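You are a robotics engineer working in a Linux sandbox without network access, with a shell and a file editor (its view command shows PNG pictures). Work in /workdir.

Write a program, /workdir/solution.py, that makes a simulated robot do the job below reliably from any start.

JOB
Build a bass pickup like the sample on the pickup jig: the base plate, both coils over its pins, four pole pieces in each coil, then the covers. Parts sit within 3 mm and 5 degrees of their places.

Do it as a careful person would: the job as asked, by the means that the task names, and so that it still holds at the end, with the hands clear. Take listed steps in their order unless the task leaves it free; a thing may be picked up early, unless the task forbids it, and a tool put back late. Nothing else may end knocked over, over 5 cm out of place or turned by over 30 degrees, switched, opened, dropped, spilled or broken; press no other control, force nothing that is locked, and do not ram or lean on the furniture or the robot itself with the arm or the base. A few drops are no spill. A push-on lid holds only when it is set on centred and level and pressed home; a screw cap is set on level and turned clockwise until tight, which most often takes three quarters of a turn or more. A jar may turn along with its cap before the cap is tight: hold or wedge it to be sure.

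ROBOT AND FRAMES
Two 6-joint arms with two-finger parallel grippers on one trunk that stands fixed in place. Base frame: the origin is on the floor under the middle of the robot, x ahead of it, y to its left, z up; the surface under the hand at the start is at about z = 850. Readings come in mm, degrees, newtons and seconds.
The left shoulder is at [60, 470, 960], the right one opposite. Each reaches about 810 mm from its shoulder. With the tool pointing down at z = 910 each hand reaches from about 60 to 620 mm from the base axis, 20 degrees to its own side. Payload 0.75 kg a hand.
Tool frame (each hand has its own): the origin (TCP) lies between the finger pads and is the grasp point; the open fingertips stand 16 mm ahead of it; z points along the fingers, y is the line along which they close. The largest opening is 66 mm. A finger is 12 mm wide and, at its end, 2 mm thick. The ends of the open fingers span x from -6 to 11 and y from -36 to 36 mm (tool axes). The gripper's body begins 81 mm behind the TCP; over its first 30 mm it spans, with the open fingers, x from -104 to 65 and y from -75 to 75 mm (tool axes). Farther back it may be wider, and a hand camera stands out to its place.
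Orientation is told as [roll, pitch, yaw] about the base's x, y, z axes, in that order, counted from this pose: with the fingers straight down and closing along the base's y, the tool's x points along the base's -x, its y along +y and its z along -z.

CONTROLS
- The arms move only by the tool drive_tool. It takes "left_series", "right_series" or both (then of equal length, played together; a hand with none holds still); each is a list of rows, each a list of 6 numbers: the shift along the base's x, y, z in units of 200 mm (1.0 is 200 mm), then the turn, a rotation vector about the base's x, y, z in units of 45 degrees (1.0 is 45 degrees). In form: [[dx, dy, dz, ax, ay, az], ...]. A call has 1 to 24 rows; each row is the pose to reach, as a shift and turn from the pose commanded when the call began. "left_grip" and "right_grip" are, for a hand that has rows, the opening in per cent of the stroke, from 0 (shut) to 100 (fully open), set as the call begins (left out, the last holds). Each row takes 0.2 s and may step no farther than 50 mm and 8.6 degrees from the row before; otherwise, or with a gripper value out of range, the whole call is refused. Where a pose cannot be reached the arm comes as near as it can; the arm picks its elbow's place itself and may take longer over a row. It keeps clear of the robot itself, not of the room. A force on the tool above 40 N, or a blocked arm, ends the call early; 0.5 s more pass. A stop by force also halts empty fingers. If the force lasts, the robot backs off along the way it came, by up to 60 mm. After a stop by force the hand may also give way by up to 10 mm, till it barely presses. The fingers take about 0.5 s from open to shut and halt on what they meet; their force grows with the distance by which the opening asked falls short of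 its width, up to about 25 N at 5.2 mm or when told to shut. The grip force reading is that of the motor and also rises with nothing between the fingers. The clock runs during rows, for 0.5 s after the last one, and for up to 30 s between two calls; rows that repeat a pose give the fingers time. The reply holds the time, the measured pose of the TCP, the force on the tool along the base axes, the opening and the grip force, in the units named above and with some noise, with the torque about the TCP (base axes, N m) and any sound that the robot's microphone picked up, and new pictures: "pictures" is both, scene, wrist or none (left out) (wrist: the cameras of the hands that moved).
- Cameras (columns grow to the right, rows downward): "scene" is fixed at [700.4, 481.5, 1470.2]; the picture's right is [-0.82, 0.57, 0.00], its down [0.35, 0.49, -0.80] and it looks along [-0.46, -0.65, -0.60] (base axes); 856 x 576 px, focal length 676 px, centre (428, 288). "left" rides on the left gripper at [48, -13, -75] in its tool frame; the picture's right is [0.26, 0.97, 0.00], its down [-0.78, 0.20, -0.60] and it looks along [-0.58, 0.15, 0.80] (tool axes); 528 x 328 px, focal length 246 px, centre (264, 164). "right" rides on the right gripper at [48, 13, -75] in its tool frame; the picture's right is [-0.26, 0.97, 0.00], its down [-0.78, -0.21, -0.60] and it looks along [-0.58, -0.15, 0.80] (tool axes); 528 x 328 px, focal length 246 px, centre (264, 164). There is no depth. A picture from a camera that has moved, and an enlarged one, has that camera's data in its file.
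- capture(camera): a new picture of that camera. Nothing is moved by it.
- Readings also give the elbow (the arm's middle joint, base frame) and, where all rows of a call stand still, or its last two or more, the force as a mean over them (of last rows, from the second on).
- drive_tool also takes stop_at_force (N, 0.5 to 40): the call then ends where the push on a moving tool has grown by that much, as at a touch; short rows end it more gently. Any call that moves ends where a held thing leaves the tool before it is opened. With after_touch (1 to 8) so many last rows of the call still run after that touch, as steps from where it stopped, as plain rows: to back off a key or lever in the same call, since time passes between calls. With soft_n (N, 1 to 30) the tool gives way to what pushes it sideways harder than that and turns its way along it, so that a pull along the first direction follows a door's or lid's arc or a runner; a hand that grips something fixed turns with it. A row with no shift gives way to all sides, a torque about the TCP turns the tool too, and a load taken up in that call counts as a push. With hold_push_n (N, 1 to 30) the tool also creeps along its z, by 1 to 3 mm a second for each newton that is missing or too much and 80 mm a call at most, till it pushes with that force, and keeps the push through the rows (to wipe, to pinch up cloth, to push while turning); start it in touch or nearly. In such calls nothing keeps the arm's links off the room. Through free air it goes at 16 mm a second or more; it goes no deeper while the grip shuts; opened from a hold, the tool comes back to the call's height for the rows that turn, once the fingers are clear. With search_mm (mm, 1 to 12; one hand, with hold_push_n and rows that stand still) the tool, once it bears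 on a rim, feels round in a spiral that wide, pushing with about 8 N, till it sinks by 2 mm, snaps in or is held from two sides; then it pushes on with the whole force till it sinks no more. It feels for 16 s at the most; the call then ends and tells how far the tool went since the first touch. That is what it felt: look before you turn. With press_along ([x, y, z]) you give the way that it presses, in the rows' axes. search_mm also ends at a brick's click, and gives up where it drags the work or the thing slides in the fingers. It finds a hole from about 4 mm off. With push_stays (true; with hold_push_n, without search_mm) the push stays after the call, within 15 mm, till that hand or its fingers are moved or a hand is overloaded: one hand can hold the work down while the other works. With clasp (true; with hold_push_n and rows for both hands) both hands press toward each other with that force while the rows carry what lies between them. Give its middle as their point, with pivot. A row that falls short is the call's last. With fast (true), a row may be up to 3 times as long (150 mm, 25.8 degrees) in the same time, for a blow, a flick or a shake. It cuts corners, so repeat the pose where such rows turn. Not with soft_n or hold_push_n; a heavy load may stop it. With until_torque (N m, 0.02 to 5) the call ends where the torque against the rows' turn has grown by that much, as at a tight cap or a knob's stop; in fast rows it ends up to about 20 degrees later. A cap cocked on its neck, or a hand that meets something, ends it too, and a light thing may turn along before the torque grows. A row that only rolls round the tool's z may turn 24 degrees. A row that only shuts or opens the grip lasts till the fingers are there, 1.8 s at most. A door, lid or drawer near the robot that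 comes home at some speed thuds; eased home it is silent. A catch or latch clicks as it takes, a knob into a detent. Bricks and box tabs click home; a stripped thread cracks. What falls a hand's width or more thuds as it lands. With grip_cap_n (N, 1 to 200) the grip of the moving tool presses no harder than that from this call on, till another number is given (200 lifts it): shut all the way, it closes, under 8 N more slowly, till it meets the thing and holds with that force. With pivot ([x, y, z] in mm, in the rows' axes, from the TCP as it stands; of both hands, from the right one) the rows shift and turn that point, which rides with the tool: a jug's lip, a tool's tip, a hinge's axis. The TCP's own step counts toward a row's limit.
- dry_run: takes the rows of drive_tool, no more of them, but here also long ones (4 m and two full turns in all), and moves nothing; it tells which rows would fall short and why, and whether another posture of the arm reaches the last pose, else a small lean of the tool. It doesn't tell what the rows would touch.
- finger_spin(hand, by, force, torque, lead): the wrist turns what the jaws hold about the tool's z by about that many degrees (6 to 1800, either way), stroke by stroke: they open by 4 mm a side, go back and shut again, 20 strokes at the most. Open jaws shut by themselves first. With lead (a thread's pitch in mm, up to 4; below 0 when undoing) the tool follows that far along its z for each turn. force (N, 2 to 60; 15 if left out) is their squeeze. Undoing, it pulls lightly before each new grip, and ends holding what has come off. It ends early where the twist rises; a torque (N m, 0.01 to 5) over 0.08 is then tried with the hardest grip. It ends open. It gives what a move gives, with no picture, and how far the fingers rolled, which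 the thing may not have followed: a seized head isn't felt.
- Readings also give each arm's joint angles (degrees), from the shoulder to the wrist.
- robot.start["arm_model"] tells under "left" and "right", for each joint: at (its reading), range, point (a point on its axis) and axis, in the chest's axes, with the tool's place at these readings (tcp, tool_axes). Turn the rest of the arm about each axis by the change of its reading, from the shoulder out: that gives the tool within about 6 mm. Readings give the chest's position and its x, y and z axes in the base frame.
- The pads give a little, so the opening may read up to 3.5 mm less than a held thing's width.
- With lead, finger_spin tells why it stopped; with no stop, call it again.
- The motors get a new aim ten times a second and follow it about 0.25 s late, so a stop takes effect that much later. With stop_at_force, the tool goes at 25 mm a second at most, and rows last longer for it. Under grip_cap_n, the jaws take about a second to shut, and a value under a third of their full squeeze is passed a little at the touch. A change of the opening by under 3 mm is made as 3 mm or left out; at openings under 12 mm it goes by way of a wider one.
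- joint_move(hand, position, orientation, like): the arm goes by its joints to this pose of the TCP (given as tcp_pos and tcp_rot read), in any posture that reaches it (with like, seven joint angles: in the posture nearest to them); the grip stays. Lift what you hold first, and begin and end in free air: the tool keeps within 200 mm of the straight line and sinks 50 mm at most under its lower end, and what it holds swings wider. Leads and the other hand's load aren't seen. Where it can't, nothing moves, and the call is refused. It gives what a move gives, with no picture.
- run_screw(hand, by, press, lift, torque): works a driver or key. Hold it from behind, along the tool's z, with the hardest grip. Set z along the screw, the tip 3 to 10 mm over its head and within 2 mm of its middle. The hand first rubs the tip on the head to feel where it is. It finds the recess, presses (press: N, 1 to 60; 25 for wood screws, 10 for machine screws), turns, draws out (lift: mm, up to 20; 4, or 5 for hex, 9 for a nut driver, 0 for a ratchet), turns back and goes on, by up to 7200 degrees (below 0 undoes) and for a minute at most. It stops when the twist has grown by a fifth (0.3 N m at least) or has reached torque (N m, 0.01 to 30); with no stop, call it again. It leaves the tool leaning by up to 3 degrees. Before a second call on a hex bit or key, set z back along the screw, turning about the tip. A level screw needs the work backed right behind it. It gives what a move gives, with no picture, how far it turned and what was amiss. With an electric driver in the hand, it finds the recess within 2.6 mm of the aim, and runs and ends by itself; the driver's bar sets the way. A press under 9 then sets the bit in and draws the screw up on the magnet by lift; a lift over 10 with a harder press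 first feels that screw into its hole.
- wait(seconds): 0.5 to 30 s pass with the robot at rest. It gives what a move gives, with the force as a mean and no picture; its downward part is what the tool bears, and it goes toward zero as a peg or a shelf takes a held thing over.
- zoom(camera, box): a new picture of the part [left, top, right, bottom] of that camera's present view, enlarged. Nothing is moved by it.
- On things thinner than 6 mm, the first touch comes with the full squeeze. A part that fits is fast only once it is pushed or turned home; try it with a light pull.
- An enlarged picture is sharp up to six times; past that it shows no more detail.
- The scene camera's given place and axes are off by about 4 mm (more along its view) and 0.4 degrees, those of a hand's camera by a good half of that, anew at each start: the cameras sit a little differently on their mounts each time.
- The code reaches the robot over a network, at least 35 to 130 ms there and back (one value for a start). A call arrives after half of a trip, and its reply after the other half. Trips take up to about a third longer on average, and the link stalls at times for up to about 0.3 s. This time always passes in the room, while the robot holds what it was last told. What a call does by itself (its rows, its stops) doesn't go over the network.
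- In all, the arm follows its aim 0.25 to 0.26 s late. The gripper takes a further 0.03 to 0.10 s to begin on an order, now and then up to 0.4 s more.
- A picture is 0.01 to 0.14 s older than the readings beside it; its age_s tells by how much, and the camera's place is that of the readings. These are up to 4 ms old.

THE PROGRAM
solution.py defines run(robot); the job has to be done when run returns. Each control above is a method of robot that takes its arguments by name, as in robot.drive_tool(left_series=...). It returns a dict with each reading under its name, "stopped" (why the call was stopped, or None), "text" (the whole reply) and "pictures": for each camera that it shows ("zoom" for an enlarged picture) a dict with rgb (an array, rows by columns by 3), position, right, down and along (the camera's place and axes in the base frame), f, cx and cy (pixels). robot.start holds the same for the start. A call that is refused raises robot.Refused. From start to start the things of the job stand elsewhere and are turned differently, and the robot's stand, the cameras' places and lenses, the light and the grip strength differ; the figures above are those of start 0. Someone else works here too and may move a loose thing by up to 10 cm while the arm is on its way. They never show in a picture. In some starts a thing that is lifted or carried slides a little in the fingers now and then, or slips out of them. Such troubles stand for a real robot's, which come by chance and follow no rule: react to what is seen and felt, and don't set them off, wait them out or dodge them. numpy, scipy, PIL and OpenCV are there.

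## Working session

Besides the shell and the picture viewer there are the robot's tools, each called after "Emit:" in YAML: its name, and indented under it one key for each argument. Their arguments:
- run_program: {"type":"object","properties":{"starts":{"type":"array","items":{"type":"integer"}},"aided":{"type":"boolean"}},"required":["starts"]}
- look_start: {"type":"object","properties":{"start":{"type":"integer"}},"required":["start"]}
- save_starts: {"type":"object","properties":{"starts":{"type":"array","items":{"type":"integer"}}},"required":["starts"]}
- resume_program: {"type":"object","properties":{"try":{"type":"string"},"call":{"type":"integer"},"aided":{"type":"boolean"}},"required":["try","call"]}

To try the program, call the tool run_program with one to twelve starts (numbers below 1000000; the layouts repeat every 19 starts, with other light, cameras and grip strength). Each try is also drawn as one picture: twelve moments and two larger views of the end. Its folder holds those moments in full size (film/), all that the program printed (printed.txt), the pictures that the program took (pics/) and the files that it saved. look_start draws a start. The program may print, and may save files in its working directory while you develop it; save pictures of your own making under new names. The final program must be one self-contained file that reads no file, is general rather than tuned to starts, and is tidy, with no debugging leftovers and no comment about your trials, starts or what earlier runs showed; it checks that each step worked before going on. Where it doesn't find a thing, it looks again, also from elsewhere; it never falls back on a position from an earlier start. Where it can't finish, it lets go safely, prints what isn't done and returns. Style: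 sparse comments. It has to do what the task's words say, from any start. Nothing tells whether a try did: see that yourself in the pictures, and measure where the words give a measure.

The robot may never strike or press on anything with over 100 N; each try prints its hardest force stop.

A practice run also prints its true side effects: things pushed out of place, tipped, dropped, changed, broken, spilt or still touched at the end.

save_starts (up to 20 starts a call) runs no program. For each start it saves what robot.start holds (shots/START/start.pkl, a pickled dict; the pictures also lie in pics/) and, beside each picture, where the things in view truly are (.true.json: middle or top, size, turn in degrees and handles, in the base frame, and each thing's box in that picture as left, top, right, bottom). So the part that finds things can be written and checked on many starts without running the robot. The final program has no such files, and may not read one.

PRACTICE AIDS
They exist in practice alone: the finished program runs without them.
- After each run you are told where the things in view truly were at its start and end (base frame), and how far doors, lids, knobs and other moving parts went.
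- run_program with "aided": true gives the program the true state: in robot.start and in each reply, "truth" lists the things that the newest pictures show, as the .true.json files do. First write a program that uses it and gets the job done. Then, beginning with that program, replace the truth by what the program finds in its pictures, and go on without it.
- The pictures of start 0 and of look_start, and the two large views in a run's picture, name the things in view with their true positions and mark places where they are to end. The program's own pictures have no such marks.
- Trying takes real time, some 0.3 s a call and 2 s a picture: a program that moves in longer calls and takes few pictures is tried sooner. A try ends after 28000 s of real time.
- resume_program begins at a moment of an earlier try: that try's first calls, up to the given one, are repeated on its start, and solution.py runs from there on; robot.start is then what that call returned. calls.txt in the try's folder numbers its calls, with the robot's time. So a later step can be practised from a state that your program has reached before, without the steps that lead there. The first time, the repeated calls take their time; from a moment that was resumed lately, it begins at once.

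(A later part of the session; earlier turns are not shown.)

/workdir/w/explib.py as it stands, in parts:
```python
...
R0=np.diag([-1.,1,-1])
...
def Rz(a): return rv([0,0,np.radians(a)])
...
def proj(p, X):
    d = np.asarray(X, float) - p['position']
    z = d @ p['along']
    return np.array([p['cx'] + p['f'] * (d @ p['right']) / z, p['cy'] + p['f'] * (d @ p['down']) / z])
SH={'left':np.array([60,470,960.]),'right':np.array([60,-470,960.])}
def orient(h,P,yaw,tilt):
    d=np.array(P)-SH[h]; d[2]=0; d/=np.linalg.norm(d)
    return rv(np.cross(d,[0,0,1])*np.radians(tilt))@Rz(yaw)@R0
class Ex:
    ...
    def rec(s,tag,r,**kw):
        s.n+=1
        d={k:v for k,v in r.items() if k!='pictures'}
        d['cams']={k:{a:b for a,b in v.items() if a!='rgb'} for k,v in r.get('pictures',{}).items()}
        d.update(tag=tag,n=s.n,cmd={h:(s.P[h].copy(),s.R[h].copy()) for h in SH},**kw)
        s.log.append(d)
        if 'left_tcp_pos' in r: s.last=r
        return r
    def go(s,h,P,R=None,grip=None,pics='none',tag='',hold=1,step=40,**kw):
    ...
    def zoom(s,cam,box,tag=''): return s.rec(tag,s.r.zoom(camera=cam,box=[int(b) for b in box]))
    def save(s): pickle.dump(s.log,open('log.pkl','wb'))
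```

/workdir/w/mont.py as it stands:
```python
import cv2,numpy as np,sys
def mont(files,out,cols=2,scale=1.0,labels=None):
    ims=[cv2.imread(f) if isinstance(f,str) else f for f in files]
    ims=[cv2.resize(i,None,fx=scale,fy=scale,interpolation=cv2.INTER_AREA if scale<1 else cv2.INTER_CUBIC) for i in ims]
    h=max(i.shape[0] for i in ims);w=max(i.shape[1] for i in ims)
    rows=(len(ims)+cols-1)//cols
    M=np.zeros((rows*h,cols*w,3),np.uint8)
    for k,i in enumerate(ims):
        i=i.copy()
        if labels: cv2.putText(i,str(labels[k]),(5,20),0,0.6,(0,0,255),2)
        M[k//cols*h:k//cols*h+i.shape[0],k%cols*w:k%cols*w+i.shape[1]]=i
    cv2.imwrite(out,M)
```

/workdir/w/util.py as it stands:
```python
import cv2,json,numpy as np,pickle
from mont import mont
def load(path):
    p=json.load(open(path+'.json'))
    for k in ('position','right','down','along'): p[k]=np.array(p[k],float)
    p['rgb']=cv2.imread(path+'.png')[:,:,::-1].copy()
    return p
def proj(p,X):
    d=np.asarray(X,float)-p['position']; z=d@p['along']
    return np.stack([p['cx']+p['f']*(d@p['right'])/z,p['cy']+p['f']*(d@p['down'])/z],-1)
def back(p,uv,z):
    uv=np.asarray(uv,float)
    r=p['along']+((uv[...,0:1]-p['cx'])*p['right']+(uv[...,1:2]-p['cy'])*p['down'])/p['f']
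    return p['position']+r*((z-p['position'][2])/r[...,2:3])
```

```bash
cd /workdir/w; cat > vis0.py <<'E'
import numpy as np, cv2
from scipy.spatial.transform import Rotation as Rot
def rv(v): return Rot.from_rotvec(v).as_matrix()
def pose(R=None,p=(0,0,0)):
    T=np.eye(4); T[:3,3]=p
    if R is not None: T[:3,:3]=R
    return T
def flat(x,y,z,yaw): return pose(rv([0,0,np.radians(yaw)]),(x,y,z))
inv=np.linalg.inv
def ap(T,X): return np.asarray(X,float)@T[:3,:3].T+T[:3,3]
def campose(p):
    u,_,vt=np.linalg.svd(np.stack([p['right'],p['down'],p['along']],1))
    return pose(u@vt,p['position'])
def pix(p,Xc): return np.stack([p['cx']-.5+p['f']*Xc[...,0]/Xc[...,2],p['cy']-.5+p['f']*Xc[...,1]/Xc[...,2]],-1)
Z=np.array([0,0,1.])
def seg(a,b,n1,n2,step=2.,trim=1.,n=None):
    a=np.array(a,float);b=np.array(b,float);L=np.linalg.norm(b-a);t=(b-a)/L
    n=n or max(2,int(round(round(L)/step)))
    s=np.linspace(trim,L-trim,n)[:,None]
    return np.hstack([a+s*t,np.tile(np.r_[t,n1,n2],(n,1))])
def rect(c,l,w,z,n=None,**k):
    x,y=c; P=[(x-l/2,y-w/2,z),(x+l/2,y-w/2,z),(x+l/2,y+w/2,z),(x-l/2,y+w/2,z)]
    N=[(0,-1,0),(1,0,0),(0,1,0),(-1,0,0)]
    return P,N
def top(c,l,w,z,n=(20,8)):
    P,N=rect(c,l,w,z)
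    return np.vstack([seg(P[i],P[(i+1)%4],Z,N[i],n=n[i%2]) for i in range(4)])
def foot(c,l,w,z,n=(20,8)):
    P,N=rect(c,l,w,z)
    return np.vstack([seg(P[i],P[(i+1)%4],N[i],N[i],n=n[i%2]) for i in range(4)])
def ring(c,r,z,n=16,side=False):
    a=np.arange(n)*2*np.pi/n; d=np.stack([np.cos(a),np.sin(a),0*a],1)
    N=d if side else np.tile(Z,(n,1))
    return np.hstack([d*r+[c[0],c[1],z],np.cross(Z,d),N,N])
def profile(p,uv,nrm,R):
    s=np.arange(-R-1,R+2,dtype=np.float32)
    img=p.setdefault('soft',cv2.GaussianBlur(p['rgb'].astype(np.float32),(0,0),0.8)) if 'soft' not in p else p['soft']
    tan=np.stack([-nrm[:,1],nrm[:,0]],1); acc=0
    for k in (-1.5,0,1.5):
        g=(uv[:,None]+s[None,:,None]*nrm[:,None]+k*tan[:,None]).astype(np.float32)
        acc=acc+cv2.remap(img,g[...,0],g[...,1],cv2.INTER_LINEAR,borderMode=cv2.BORDER_REPLICATE)
    return np.linalg.norm(acc[:,2:]-acc[:,:-2],axis=2)/6
def measure(p,M,E,R,mask=None,thr=3.):
    X=ap(M,E[:,:3]); Rm=M[:3,:3]
    ok=(X[:,2]>20)&(np.minimum(np.sum(X*(E[:,6:9]@Rm.T),1),np.sum(X*(E[:,9:12]@Rm.T),1))<-0.1*np.linalg.norm(X,axis=1))
    uv=pix(p,X); t=pix(p,X+0.1*E[:,3:6]@Rm.T)-uv; t/=np.linalg.norm(t,axis=1,keepdims=True)+1e-9
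    nrm=np.stack([t[:,1],-t[:,0]],1); H,W=p['rgb'].shape[:2]
    ok&=(uv[:,0]>3)&(uv[:,0]<W-4)&(uv[:,1]>3)&(uv[:,1]<H-4)
    if mask is not None: ok[ok]&=~mask[uv[ok,1].astype(int),uv[ok,0].astype(int)]
    idx=np.nonzero(ok)[0]
    if not len(idx): return idx,uv[idx],nrm[idx]
    g=profile(p,uv[idx],nrm[idx],R); s=np.arange(-R,R+1)
    pk=np.zeros_like(g); pk[:,1:-1]=g[:,1:-1]*((g[:,1:-1]>=g[:,:-2])&(g[:,1:-1]>g[:,2:])&(g[:,1:-1]>thr))
    k=np.argmax(np.sqrt(pk)*np.exp(-0.5*(s/(0.7*R))**2),1); i=np.arange(len(k)); good=pk[i,k]>0
    k=np.clip(k,1,2*R-1); a,b,c=g[i,k-1],g[i,k],g[i,k+1]
    off=s[k]+0.5*(a-c)/np.minimum(a-2*b+c,-1e-6)
    idx=idx[good]
    return idx,uv[idx]+off[good,None]*nrm[idx],nrm[idx]
def twist(x): return pose(rv(x[3:]),x[:3])
def fit(p,M,E,radii=(12,8,5,3,3),prior=None,mask=None):
    M0=M
    for R in radii:
        idx,tgt,nrm=measure(p,M,E,R,mask)
        for it in range(4):
            X=ap(M,E[idx,:3]); r=np.sum((tgt-pix(p,X))*nrm,1)
            a=p['f']/X[:,2:]*np.c_[nrm,-np.sum(nrm*X[:,:2],1)/X[:,2]]@M[:3,:3]
            J=np.c_[a,np.cross(E[idx,:3],a)]
            w=1/(1+(r/(R*0.15))**2)**2
            H=J.T@(J*w[:,None]); b=J.T@(w*r)
            if prior is not None:
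                D=inv(M0)@M; x=np.r_[D[:3,3],Rot.from_matrix(D[:3,:3]).as_rotvec()]
                H=H+np.diag(1/np.square(prior)); b=b-x/np.square(prior)
            M=M@twist(np.linalg.solve(H,b))
    return M,r,idx
def draw(p,M,E,scale=1,img=None,R=3,mask=None):
    im=cv2.resize(p['rgb'][:,:,::-1],None,fx=scale,fy=scale,interpolation=cv2.INTER_CUBIC) if img is None else img
    idx,tgt,nrm=measure(p,M,E,R,mask)
    uv=pix(p,ap(M,E[:,:3])); r=np.full(len(E),9.); r[idx]=np.abs(np.sum((tgt-uv[idx])*nrm,1))
    for u,e in zip(uv,r):
        if np.abs(u).max()<3000: cv2.circle(im,tuple(int(v) for v in ((u+.5)*scale-.5)*16),16,(0,255,0) if e<0.7 else (0,0,255) if e<9 else (255,0,0),-1,cv2.LINE_AA,4)
    return im
E
python3 - <<'E'
from mont import *
import glob
f=sorted(glob.glob('../runs/003_start0/pics/1*_right.png'))
print(len(f),f[0])
mont(f[:12],'m0.png',3,1.0)
E
```

```text
30 ../runs/003_start0/pics/160_right.png
```

View /workdir/w/m0.png

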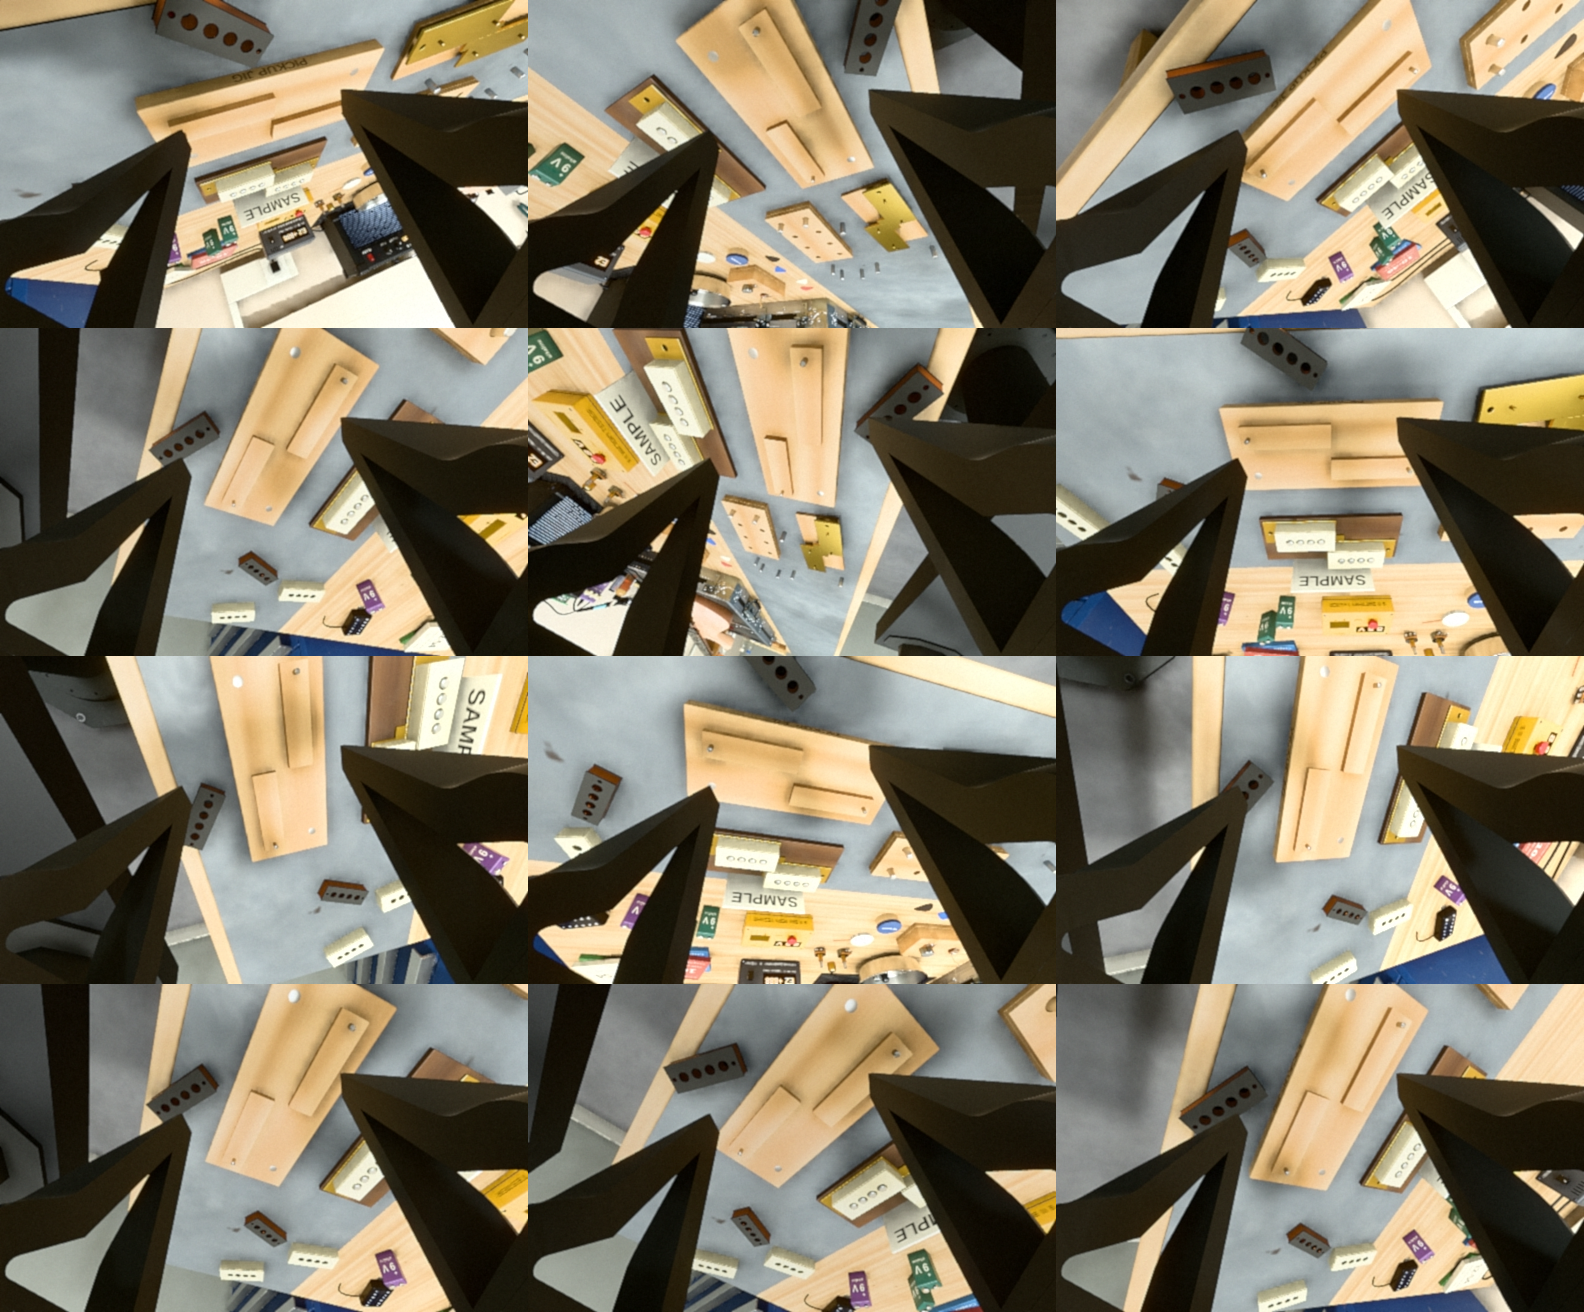

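```bash
cd /workdir/w; cat > cal1.py <<'E'
from vis0 import *
from util import load,mont
import glob,pickle,sys
np.set_printoptions(precision=2,suppress=True,linewidth=200)
def jig(L=189,W=84,h=12,px=40,py=17,pl=80,pw=21,ph=18,sx=73,sy=25,sr=4):
    E=[top((0,0),L,W,h,(40,18)),foot((0,0),L,W,0,(40,18))]
    for s in (1,-1):
        E+=[top((s*px,-s*py),pl,pw,ph,(20,6)),foot((s*px,-s*py),pl,pw,h,(20,6)),ring((s*sx,s*sy),sr,h,12)]
    return np.vstack(E)
out={}
for run,jp in (('003_start0',(383,-250)),('003_start3',(333,-200))):
    E=jig(); Tw=flat(*jp,850,90); ims=[]; res=[]
    files=sorted(glob.glob(f'../runs/{run}/pics/1*_right.json'))
    for f in files:
        p=load(f[:-5]); C=campose(p); M0=inv(C)@Tw
        mask=cv2.dilate((cv2.blur(p['rgb'],(3,3)).max(2)<60).astype(np.uint8),np.ones((7,7)))>0
        best=None
        for a in (-4,-2,0,2,4):
          for b in (-4,-2,0,2,4):
            M,r,idx=fit(p,pose(rv(np.radians([a,b,0])))@M0,E,(8,6,4,3),prior=[30,30,30,.3,.3,.3],mask=mask)
            sc=np.sum(np.abs(r)<0.4)
            if best is None or sc>best[0]: best=(sc,M,r,idx)
        sc,M,r,idx=best
        Ct=Tw@inv(M)
        print(f[-14:-11],sc,len(idx),np.median(np.abs(r)).round(2),Ct[:3,3]-C[:3,3],np.degrees(Rot.from_matrix(Ct[:3,:3]@C[:3,:3].T).as_rotvec()))
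        ims.append(draw(p,M,E,2,mask=mask)); res.append((f,C,M))
    out[run]=res
    mont(ims[:4],run+'.png',2)
pickle.dump(out,open('cal1.pkl','wb'))
E
python3 cal1.py
```

```text
160 149 275 0.28 [-0.37 -2.05 -0.41] [ 1.26  0.76 -0.34]
161 151 286 0.32 [-9.39  1.26 -0.02] [ 0.19 -0.89 -0.75]
162 124 199 0.27 [ -1.32 -19.13  -4.4 ] [ 0.61 -0.23 -1.01]
164 155 310 0.41 [-2.08  2.64 -2.1 ] [ 0.5   0.08 -0.86]
165 165 291 0.31 [-5.65 -2.07 -6.76] [ 1.48 -0.94 -0.49]
166 114 234 0.44 [26.5  11.53 12.46] [-1.91  8.62 -1.15]
168 165 249 0.25 [-4.94  0.65 -3.64] [ 0.53 -0.74 -0.52]
169 133 201 0.23 [ -3.43 -20.55  -4.19] [ 0.72 -0.17 -0.58]
170 186 262 0.19 [-1.58  3.73 -3.03] [ 1.25 -0.01 -0.36]
172 160 243 0.2 [-3.18  1.44 -2.32] [ 0.67 -0.33 -0.75]
173 154 253 0.2 [-2.43  1.75 -2.07] [ 0.67 -0.01 -0.83]
174 166 229 0.18 [ -1.83 -12.39  -2.99] [ 1.    0.01 -0.52]
175 162 273 0.26 [-4.93 -2.34 -5.25] [ 1.37 -0.54 -0.31]
177 122 274 0.48 [ 5.64 -2.83  0.95] [0.85 2.35 0.46]
178 161 245 0.24 [-8.25 -3.34 -5.84] [ 1.71 -1.34 -0.22]
179 157 259 0.21 [-6.34  2.27 -6.06] [ 0.91 -1.05 -0.58]
180 130 283 0.52 [ 3.42 -2.77  3.  ] [ 1.42  1.8  -0.27]
182 148 223 0.2 [-6.67 -7.85 -7.42] [ 0.74 -1.55 -0.71]
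183 193 231 0.16 [-6.24 -2.74 -4.13] [ 1.43 -0.75 -0.5 ]
184 115 227 0.39 [-5.9  -4.38  2.16] [ 0.06  0.12 -0.95]
186 92 177 0.35 [10.09 -0.96  0.66] [-2.32  3.94 -3.17]
187 140 222 0.23 [-4.    7.74 -4.71] [-0.6  -0.72 -1.01]
188 175 287 0.29 [-5.56 -1.99 -6.98] [ 1.48 -1.05 -0.58]
190 155 260 0.2 [-4.76  4.32 -4.53] [ 0.63 -0.61 -0.81]
191 133 194 0.27 [-1.12 -9.31 -6.08] [ 0.95 -0.52 -0.58]
192 189 246 0.19 [-6.04 -2.37 -4.96] [ 1.44 -0.81 -0.41]
193 140 238 0.26 [ -9.81   4.14 -10.47] [ 1.2  -2.54 -0.47]
195 136 211 0.22 [-1.41  9.25 -8.51] [ 1.95 -0.62  0.41]
196 151 252 0.21 [-2.15  5.09 -4.43] [ 0.94 -0.27 -0.59]
197 141 215 0.22 [-2.73 -7.71 -5.41] [ 0.63 -0.54 -0.83]
158 142 268 0.36 [ 1.65 -1.46 -6.44] [ 2.29 -1.79  1.83]
159 135 280 0.43 [-4.55  9.99 -1.3 ] [-0.48 -2.3  -0.09]
161 153 273 0.32 [-4.87  7.72 -4.06] [ 0.37 -1.72  0.31]
162 146 299 0.43 [-13.17  -0.33  -6.14] [ 1.74 -3.42  1.06]
163 163 260 0.29 [-6.25  6.46 -6.84] [ 0.84 -3.95  0.68]
165 119 223 0.31 [-1.8  -2.91  4.48] [ 1.34 -0.31  0.72]
166 155 249 0.24 [-10.14   5.66  -6.47] [ 0.56 -2.61  0.63]
167 197 295 0.25 [-1.45  3.46 -7.91] [ 0.99 -2.13  0.77]
169 205 311 0.2 [-5.01  5.23 -3.59] [ 0.73 -1.31  0.9 ]
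170 166 261 0.21 [-7.    4.21 -8.17] [ 0.54 -2.5   0.26]
171 155 259 0.25 [-5.95  4.   -8.53] [ 0.56 -2.44  0.25]
172 174 255 0.2 [-6.47 11.2  -7.41] [ 1.17 -2.42  0.95]
174 153 263 0.27 [-4.96  6.05 -7.86] [ 0.9  -3.39  0.78]
175 186 293 0.24 [-1.59  6.23 -5.19] [ 1.04 -2.63  0.84]
176 152 231 0.25 [ -7.11   5.33 -10.69] [ 1.07 -3.78  0.81]
177 137 246 0.29 [-3.39  8.82 -1.69] [ 0.18 -1.72  0.32]
179 162 298 0.33 [-7.74  5.36 -5.1 ] [ 0.55 -2.2   0.53]
180 185 262 0.2 [-2.76  6.49 -5.76] [ 0.91 -2.79  0.84]
182 114 149 0.08 [ -9.86 -12.71  -6.87] [ 0.54 -4.2   0.62]
183 128 258 0.4 [-3.8   6.83 -3.72] [ 0.5  -2.08  0.48]
184 130 235 0.32 [ 9.18 -0.68 -3.72] [2.27 1.07 1.88]
185 170 239 0.18 [-9.45  4.2  -7.59] [ 0.65 -2.78  0.48]
187 175 263 0.22 [-6.58  6.83 -7.64] [ 0.81 -4.14  0.5 ]
188 183 274 0.18 [-2.01  4.31 -7.32] [ 0.94 -2.64  0.94]
189 158 285 0.36 [-0.69  3.57 -2.97] [ 0.94 -1.45  0.95]
191 145 183 0.1 [-9.11  0.29 -7.55] [ 0.57 -4.42  0.64]
192 141 278 0.34 [-17.81   0.25  -8.05] [ 1.56 -4.57  0.97]
193 151 276 0.33 [-0.14 12.14 -3.52] [ 0.29 -1.67  0.54]
195 173 270 0.2 [-8.94 -1.99 -8.94] [ 1.84 -2.63  1.94]
196 169 276 0.28 [-1.57  4.9  -4.59] [ 0.56 -1.37  0.69]
```

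View /workdir/w/003_start0.png

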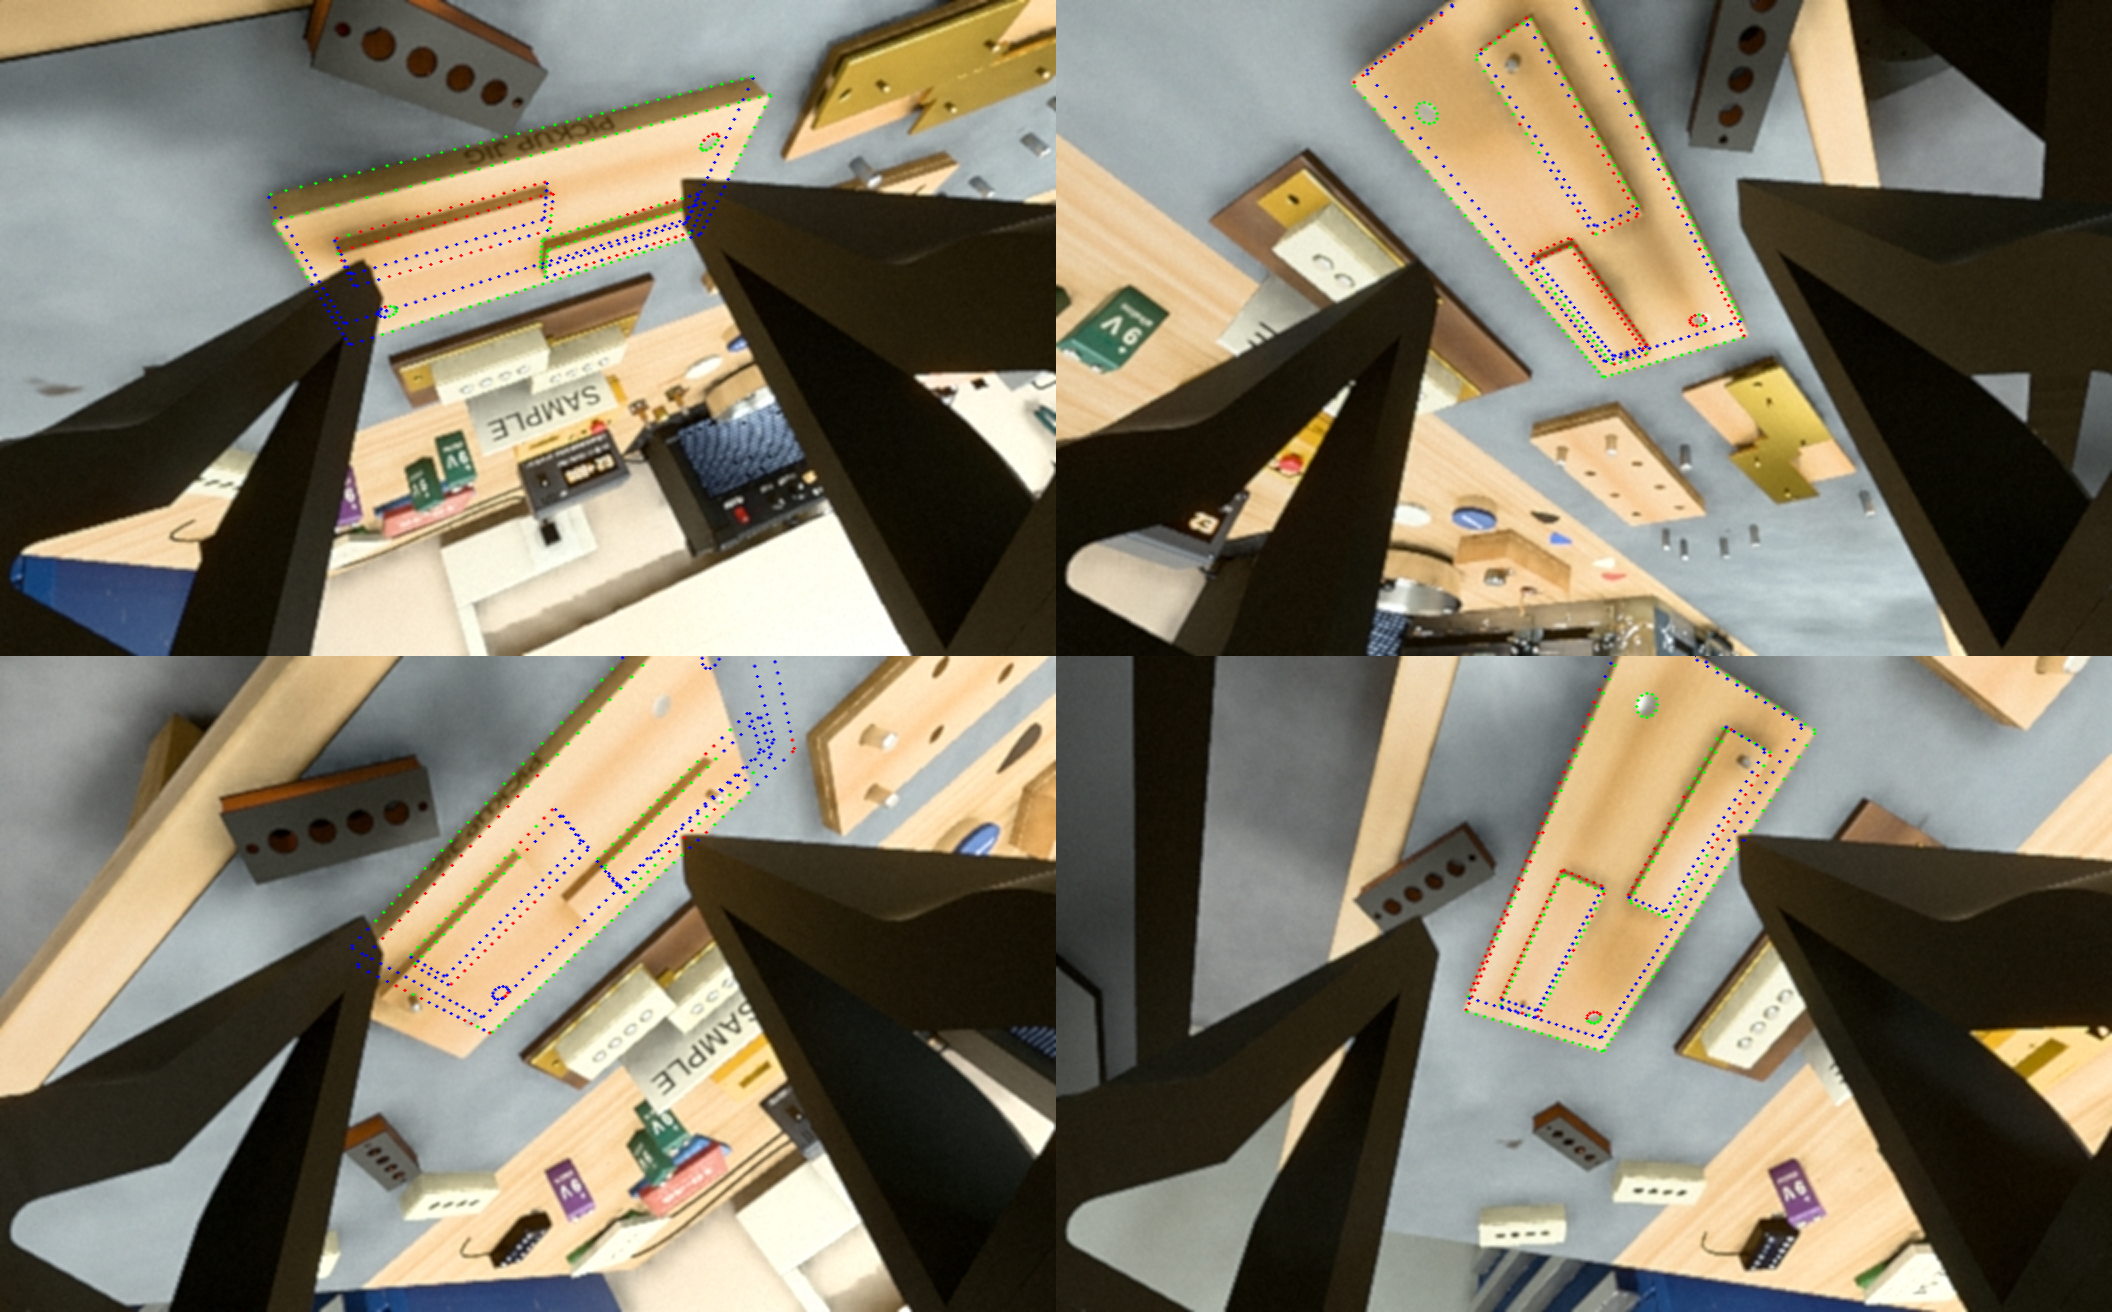

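```bash
cd /workdir; cat w/explib.py - > solution.py <<'E'
def run(robot):
    e=Ex(robot); T=e.T
    sc=robot.start['pictures']['scene']
    sam=np.array(T['sample pickup'][0]['centre'])
    jig=np.array([sam[0]-128,sam[1],868])
    def sz(X,tag,w=143):
        u,v=proj(sc,X); h=w*576/856
        u=np.clip(u,w/2,856-w/2); v=np.clip(v,h/2,576-h/2)
        e.zoom('scene',[u-w/2,v-h/2,u+w/2,v+h/2],tag)
    def wz(h,r,X,tag,w=176):
        u,v=proj(r['pictures'][h],X); hh=w*328/528
        u=np.clip(u,w/2,528-w/2); v=np.clip(v,hh/2,328-hh/2)
        e.zoom(h,[u-w/2,v-hh/2,u+w/2,v+hh/2],tag)
    e.go('left',[250,420,1080]); e.go('right',[250,-520,1080])
    e.rec('scene',robot.capture(camera='scene'))
    sz(jig,'jig',200)
    sz(T['base plate'][0]['centre'],'plate',170)
    sz(sam,'sample',170)
    sz(T['pole piece holder'][0]['centre'],'holder',170)
    for n in ('pickup coil','pickup cover'):
        for t in T[n]: sz(t['centre'],n)
    h='right'
    for n in ('pickup coil','pickup cover'):
        t=min(T[n],key=lambda t:np.linalg.norm(np.array(t['centre'])-SH[h]))
        c=np.array(t['centre']); yaw=(t['yaw']+60)%180-60
        R=Rz(yaw)@R0
        e.go(h,[c[0],c[1],960],R)
        r=e.go(h,[c[0],c[1],900],R,pics='wrist',tag=n); wz(h,r,c,n,200)
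        R=Rz(yaw)@rv([0,np.radians(-15),0])@R0
        r=e.go(h,[c[0],c[1],900],R,pics='wrist',tag=n); wz(h,r,c,n,200)
        e.go(h,[c[0],c[1],960],R)
    e.go(h,[jig[0]-20,jig[1]-40,960],R0)
    P=[jig[0]-10,jig[1]-50,905]
    for g in (100,70,45,25,12,0):
        r=e.go(h,P,R0,grip=g,pics='wrist',tag='finger',hold=4)
        e.zoom(h,[176,70,352,179] if g<50 else [132,60,396,224],'finger')
    e.go(h,P,R0,grip=20,hold=4); sz(np.array(P)+[0,0,20],'fing')
    e.go(h,P,Rz(90)@R0,hold=2); sz(np.array(P)+[0,0,20],'fing')
    e.go(h,P,Rz(45)@R0,hold=2); sz(np.array(P)+[0,0,20],'fing')
    e.go(h,[300,-400,1050],R0)
    h='left'
    c=np.array(T['base plate'][0]['centre'])
    for yaw,dy in ((-90,30),(-30,0)):
        P=c+[0,dy,60]
        R=orient(h,P,yaw,10)
        e.go(h,P+[0,0,40],R)
        r=e.go(h,P,R,pics='wrist',tag='plate'); wz(h,r,c+[17,40,0],'plate',200)
    t=min([t for t in T['pole piece'] if t['tilt']==0],key=lambda t:np.linalg.norm(np.array(t['centre'])-SH[h]))
    c=np.array(t['centre']); R=Rz(-40)@R0
    e.go(h,c+[0,0,100],R)
    r=e.go(h,c+[0,0,40],R,grip=40,pics='wrist',tag='pole'); wz(h,r,c,'pole',88)
    e.save()
E
```

```text
(no output)
```

Emit:
run_program:
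  starts: [4,6,10,12,7]
  aided: true

```text
start 4: the program ran to its end; ended at 53 s after 52 calls; force stops 0; side effects: none; picture: runs/004_start4/film.png
truly, at the start (base frame, mm): base plate middle [362.0, -10.0, 867.0], turned -91.0 degrees; pickup coil middle [328.0, -362.0, 857.0], turned 83.0 degrees; pickup cover middle [429.0, -356.0, 858.0], turned 108.0 degrees; pole piece middle [304.0, 5.0, 859.0], turned 81.0 degrees; pole piece middle [414.0, 161.0, 859.0], turned 21.0 degrees; pole piece middle [460.0, 144.0, 859.0], turned -80.0 degrees; pole piece middle [466.0, -28.0, 867.0], turned -94.0 degrees; pickup coil middle [368.0, -441.0, 857.0], turned 161.0 degrees; pickup cover middle [318.0, -219.0, 858.0], turned -82.0 degrees; pole piece middle [404.0, 95.0, 859.0], turned 123.0 degrees; pole piece middle [516.0, 166.0, 859.0], turned 54.0 degrees; pole piece middle [438.0, 25.0, 854.0], turned -130.0 degrees; pole piece middle [506.0, -31.0, 867.0], turned -94.0 degrees; plate rest middle [362.0, -10.0, 856.0], turned -91.0 degrees; sample pickup middle [511.0, -200.0, 877.0], turned -90.0 degrees; pole piece holder middle [491.0, 30.0, 857.0], turned -94.0 degrees
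truly, at the end (base frame, mm): base plate middle [362.0, -10.0, 867.0], turned -91.0 degrees; pickup coil middle [328.0, -362.0, 857.0], turned 83.0 degrees; pickup cover middle [429.0, -356.0, 858.0], turned 108.0 degrees; pole piece middle [304.0, 5.0, 859.0], turned 81.0 degrees; pole piece middle [414.0, 161.0, 859.0], turned 21.0 degrees; pole piece middle [460.0, 144.0, 859.0], turned -80.0 degrees; pole piece middle [466.0, -28.0, 867.0], turned -94.0 degrees; pickup coil middle [368.0, -441.0, 857.0], turned 161.0 degrees; pickup cover middle [318.0, -219.0, 858.0], turned -82.0 degrees; pole piece middle [404.0, 95.0, 859.0], turned 123.0 degrees; pole piece middle [516.0, 166.0, 859.0], turned 54.0 degrees; pole piece middle [438.0, 25.0, 854.0], turned -130.0 degrees; pole piece middle [506.0, -31.0, 867.0], turned -94.0 degrees; pole piece holder middle [491.0, 30.0, 857.0], turned -94.0 degrees; plate rest middle [362.0, -10.0, 856.0], turned -91.0 degrees; guitar pick middle [598.0, 208.0, 851.0], turned -53.0 degrees
truly, parts that move: workbox handle turns from 0 (shut) to 72 (open) degrees: -0 at the start, -0 to -0 on the way, -0 at the end

start 6: the program ran to its end; ended at 54 s after 52 calls; force stops 0; side effects: none; picture: runs/004_start6/film.png
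truly, at the start (base frame, mm): base plate middle [418.0, 108.0, 867.0], turned -91.0 degrees; pickup coil middle [575.0, -249.0, 857.0], turned 97.0 degrees; pickup cover middle [357.0, -52.0, 858.0], turned 111.0 degrees; pole piece middle [360.0, 134.0, 859.0], turned 139.0 degrees; pole piece middle [445.0, 230.0, 859.0], turned -139.0 degrees; pole piece middle [568.0, 139.0, 859.0], turned -55.0 degrees; pole piece middle [505.0, 55.0, 867.0], turned -90.0 degrees; pickup coil middle [486.0, -369.0, 857.0], turned 54.0 degrees; pickup cover middle [467.0, -274.0, 858.0], turned 98.0 degrees; pole piece middle [538.0, 257.0, 859.0], turned -68.0 degrees; pole piece middle [429.0, 283.0, 859.0], turned 150.0 degrees; pole piece middle [545.0, 95.0, 867.0], turned -90.0 degrees; pole piece middle [545.0, 55.0, 867.0], turned -90.0 degrees; plate rest middle [418.0, 108.0, 856.0], turned -91.0 degrees; pole piece holder middle [525.0, 115.0, 857.0], turned -90.0 degrees; sample pickup middle [561.0, -100.0, 877.0], turned -90.0 degrees
truly, at the end (base frame, mm): base plate middle [418.0, 108.0, 867.0], turned -91.0 degrees; pickup coil middle [575.0, -249.0, 857.0], turned 97.0 degrees; pickup cover middle [357.0, -52.0, 858.0], turned 111.0 degrees; pole piece middle [360.0, 134.0, 859.0], turned 139.0 degrees; pole piece middle [445.0, 230.0, 859.0], turned -139.0 degrees; pole piece middle [568.0, 139.0, 859.0], turned -55.0 degrees; pole piece middle [505.0, 55.0, 867.0], turned -90.0 degrees; pickup coil middle [486.0, -369.0, 857.0], turned 54.0 degrees; pickup cover middle [467.0, -274.0, 858.0], turned 98.0 degrees; pole piece middle [538.0, 257.0, 859.0], turned -68.0 degrees; pole piece middle [429.0, 283.0, 859.0], turned 150.0 degrees; pole piece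 middle [545.0, 95.0, 867.0], turned -90.0 degrees; pole piece middle [545.0, 55.0, 867.0], turned -90.0 degrees; plate rest middle [418.0, 108.0, 856.0], turned -91.0 degrees; pole piece holder middle [525.0, 115.0, 857.0], turned -90.0 degrees; guitar pick middle [648.0, 308.0, 851.0], turned -53.0 degrees

start 10: the program ran to its end; ended at 53 s after 52 calls; force stops 0; side effects: none; picture: runs/004_start10/film.png
truly, at the start (base frame, mm): base plate middle [331.0, -8.0, 867.0], turned -90.0 degrees; pickup coil middle [268.0, -291.0, 857.0], turned -56.0 degrees; pickup cover middle [362.0, -350.0, 858.0], turned -162.0 degrees; pole piece middle [271.0, 115.0, 859.0], turned -105.0 degrees; pole piece middle [405.0, 88.0, 859.0], turned 92.0 degrees; pole piece middle [372.0, 140.0, 859.0], turned -32.0 degrees; pole piece middle [409.0, -43.0, 867.0], turned -99.0 degrees; pickup coil middle [393.0, -469.0, 857.0], turned -112.0 degrees; pickup cover middle [320.0, -476.0, 858.0], turned 79.0 degrees; pole piece middle [275.0, 172.0, 859.0], turned 123.0 degrees; pole piece middle [259.0, 81.0, 859.0], turned -29.0 degrees; pole piece middle [264.0, 1.0, 859.0], turned -84.0 degrees; pole piece middle [448.0, -49.0, 867.0], turned -99.0 degrees; sample pickup middle [461.0, -200.0, 877.0], turned -90.0 degrees; plate rest middle [331.0, -8.0, 856.0], turned -90.0 degrees; pole piece holder middle [437.0, 13.0, 857.0], turned -99.0 degrees
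truly, at the end (base frame, mm): base plate middle [331.0, -8.0, 867.0], turned -90.0 degrees; pickup coil middle [268.0, -291.0, 857.0], turned -56.0 degrees; pickup cover middle [362.0, -350.0, 858.0], turned -162.0 degrees; pole piece middle [271.0, 115.0, 859.0], turned -105.0 degrees; pole piece middle [405.0, 88.0, 859.0], turned 92.0 degrees; pole piece middle [372.0, 140.0, 859.0], turned -32.0 degrees; pole piece middle [409.0, -43.0, 867.0], turned -99.0 degrees; pickup coil middle [393.0, -469.0, 857.0], turned -112.0 degrees; pickup cover middle [320.0, -476.0, 858.0], turned 79.0 degrees; pole piece middle [275.0, 172.0, 859.0], turned 123.0 degrees; pole piece middle [259.0, 81.0, 859.0], turned -29.0 degrees; pole piece middle [264.0, 1.0, 859.0], turned -84.0 degrees; pole piece middle [448.0, -49.0, 867.0], turned -99.0 degrees; plate rest middle [331.0, -8.0, 856.0], turned -90.0 degrees; pole piece holder middle [437.0, 13.0, 857.0], turned -99.0 degrees; guitar pick middle [548.0, 208.0, 851.0], turned -53.0 degrees
truly, parts that move: front workbox catch turns from 0 (shut) to 180 (open) degrees: 0 at the start, 0 to 0 on the way, 0 at the end

start 12: the program ran to its end; ended at 56 s after 52 calls; force stops 0; side effects: none; picture: runs/004_start12/film.png
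truly, at the start (base frame, mm): base plate middle [318.0, 100.0, 867.0], turned -90.0 degrees; pickup coil middle [384.0, -257.0, 857.0], turned -155.0 degrees; pickup cover middle [403.0, -365.0, 858.0], turned -101.0 degrees; pole piece middle [372.0, 96.0, 859.0], turned 98.0 degrees; pole piece middle [355.0, 211.0, 859.0], turned -2.0 degrees; pole piece middle [451.0, 250.0, 859.0], turned 103.0 degrees; pole piece middle [405.0, 55.0, 867.0], turned -90.0 degrees; pickup coil middle [284.0, -259.0, 857.0], turned -153.0 degrees; pickup cover middle [525.0, -250.0, 858.0], turned 100.0 degrees; pole piece middle [411.0, 235.0, 859.0], turned -16.0 degrees; pole piece middle [306.0, 208.0, 859.0], turned -151.0 degrees; pole piece middle [368.0, 276.0, 859.0], turned -121.0 degrees; pole piece middle [445.0, 55.0, 867.0], turned -90.0 degrees; pole piece holder middle [425.0, 115.0, 857.0], turned -90.0 degrees; plate rest middle [318.0, 100.0, 856.0], turned -90.0 degrees; sample pickup middle [461.0, -100.0, 877.0], turned -90.0 degrees
truly, at the end (base frame, mm): base plate middle [318.0, 100.0, 867.0], turned -90.0 degrees; pickup coil middle [384.0, -257.0, 857.0], turned -155.0 degrees; pickup cover middle [403.0, -365.0, 858.0], turned -101.0 degrees; pole piece middle [451.0, 250.0, 859.0], turned 103.0 degrees; pole piece middle [405.0, 55.0, 867.0], turned -90.0 degrees; pickup coil middle [284.0, -259.0, 857.0], turned -153.0 degrees; pickup cover middle [525.0, -250.0, 858.0], turned 100.0 degrees; pole piece middle [411.0, 235.0, 859.0], turned -16.0 degrees; pole piece middle [306.0, 208.0, 859.0], turned -151.0 degrees; pole piece middle [368.0, 276.0, 859.0], turned -121.0 degrees; pole piece middle [445.0, 55.0, 867.0], turned -90.0 degrees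; plate rest middle [318.0, 100.0, 856.0], turned -90.0 degrees; pole piece holder middle [425.0, 115.0, 857.0], turned -90.0 degrees; guitar pick middle [562.0, 230.0, 851.0], turned -16.0 degrees; tip tinner tin lid middle [590.0, 130.0, 865.0], turned -90.0 degrees; tip tinner tin middle [590.0, 130.0, 857.0], turned -90.0 degrees

start 7: the program ran to its end; ended at 59 s after 52 calls; force stops 0; side effects: none; picture: runs/004_start7/film.png
truly, at the start (base frame, mm): base plate middle [295.0, 61.0, 867.0], turned -86.0 degrees; pickup coil middle [270.0, -321.0, 857.0], turned -60.0 degrees; pickup cover middle [493.0, -307.0, 858.0], turned -87.0 degrees; pole piece middle [356.0, 81.0, 859.0], turned 63.0 degrees; pole piece middle [405.0, 246.0, 859.0], turned 73.0 degrees; pole piece middle [405.0, 45.0, 867.0], turned -90.0 degrees; pole piece middle [405.0, 5.0, 867.0], turned -90.0 degrees; pickup coil middle [371.0, -393.0, 857.0], turned -112.0 degrees; pickup cover middle [434.0, -400.0, 858.0], turned 105.0 degrees; pole piece middle [406.0, 180.0, 859.0], turned -111.0 degrees; pole piece middle [331.0, 167.0, 859.0], turned 177.0 degrees; pole piece middle [339.0, 198.0, 859.0], turned -180.0 degrees; pole piece middle [445.0, 5.0, 867.0], turned -90.0 degrees; plate rest middle [295.0, 61.0, 856.0], turned -86.0 degrees; sample pickup middle [461.0, -150.0, 877.0], turned -90.0 degrees; pole piece holder middle [425.0, 65.0, 857.0], turned -90.0 degrees
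truly, at the end (base frame, mm): base plate middle [295.0, 61.0, 867.0], turned -86.0 degrees; pickup coil middle [270.0, -321.0, 857.0], turned -60.0 degrees; pickup cover middle [493.0, -307.0, 858.0], turned -87.0 degrees; pole piece middle [356.0, 81.0, 859.0], turned 63.0 degrees; pole piece middle [405.0, 246.0, 859.0], turned 73.0 degrees; pole piece middle [405.0, 45.0, 867.0], turned -90.0 degrees; pole piece middle [405.0, 5.0, 867.0], turned -90.0 degrees; pickup coil middle [371.0, -393.0, 857.0], turned -112.0 degrees; pickup cover middle [434.0, -400.0, 858.0], turned 105.0 degrees; pole piece middle [406.0, 180.0, 859.0], turned -111.0 degrees; pole piece middle [339.0, 198.0, 859.0], turned -180.0 degrees; pole piece middle [445.0, 5.0, 867.0], turned -90.0 degrees; plate rest middle [295.0, 61.0, 856.0], turned -86.0 degrees; pole piece holder middle [425.0, 65.0, 857.0], turned -90.0 degrees; guitar pick middle [546.0, 127.0, 851.0], turned 21.0 degrees; guitar pick middle [548.0, 258.0, 851.0], turned -53.0 degrees
truly, parts that move: front workbox catch turns from 0 (shut) to 180 (open) degrees: 0 at the start, 0 to 0 on the way, 0 at the end
```

```bash
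cd /workdir; ls runs; cat runs/004*/printed.txt; ls runs/004_start6/pics/*png
```

```text
002_start8
003_start0
003_start3
004_start10
004_start12
004_start4
004_start6
004_start7
runs/004_start6/pics/000_left.png
runs/004_start6/pics/000_right.png
runs/004_start6/pics/000_scene.png
runs/004_start6/pics/004_scene.png
runs/004_start6/pics/005_zoom.png
runs/004_start6/pics/006_zoom.png
runs/004_start6/pics/007_zoom.png
runs/004_start6/pics/008_zoom.png
runs/004_start6/pics/009_zoom.png
runs/004_start6/pics/010_zoom.png
runs/004_start6/pics/011_zoom.png
runs/004_start6/pics/012_zoom.png
runs/004_start6/pics/014_right.png
runs/004_start6/pics/015_zoom.png
runs/004_start6/pics/016_right.png
runs/004_start6/pics/018_zoom.png
runs/004_start6/pics/021_right.png
runs/004_start6/pics/022_zoom.png
runs/004_start6/pics/023_right.png
runs/004_start6/pics/025_zoom.png
runs/004_start6/pics/028_right.png
runs/004_start6/pics/030_zoom.png
runs/004_start6/pics/031_right.png
runs/004_start6/pics/032_zoom.png
runs/004_start6/pics/033_right.png
runs/004_start6/pics/034_zoom.png
runs/004_start6/pics/035_right.png
runs/004_start6/pics/037_zoom.png
runs/004_start6/pics/038_right.png
runs/004_start6/pics/039_zoom.png
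runs/004_start6/pics/040_right.png
runs/004_start6/pics/041_zoom.png
runs/004_start6/pics/044_zoom.png
runs/004_start6/pics/046_zoom.png
runs/004_start6/pics/049_zoom.png
runs/004_start6/pics/053_left.png
runs/004_start6/pics/054_zoom.png
runs/004_start6/pics/056_left.png
runs/004_start6/pics/057_zoom.png
runs/004_start6/pics/060_left.png
runs/004_start6/pics/061_zoom.png
```

```bash
cd /workdir/w; cat >> util.py <<'E'
import glob
def pics(run):
    L=[d for d in pickle.load(open(f'/workdir/runs/{run}/log.pkl','rb')) if d['cams']]
    F=sorted(f[:-5] for f in glob.glob(f'/workdir/runs/{run}/pics/*.json') if not f.split('/')[-1].startswith('000') and 'true' not in f)
    assert len(L)==len(F),(len(L),len(F))
    return list(zip(L,F))
E
python3 - <<'E'
from util import *
a=[f+'.png' for r in ('004_start6','004_start12') for d,f in pics(r) if d['tag']=='fing']
mont(a,'m0.png',3,0.75)
P=pics('004_start6')
a=[f+'.png' for d,f in P if 'zoom' in f and d['cams']['zoom']['f']<2000 and d['tag']!='finger']+[f+'.png' for d,f in P if d['tag']=='finger'][1::4]+[f+'.png' for d,f in P if d['tag']=='finger'][4::4]
mont(a,'m1.png',3,1.2)
E
```

```text
(no output)
```

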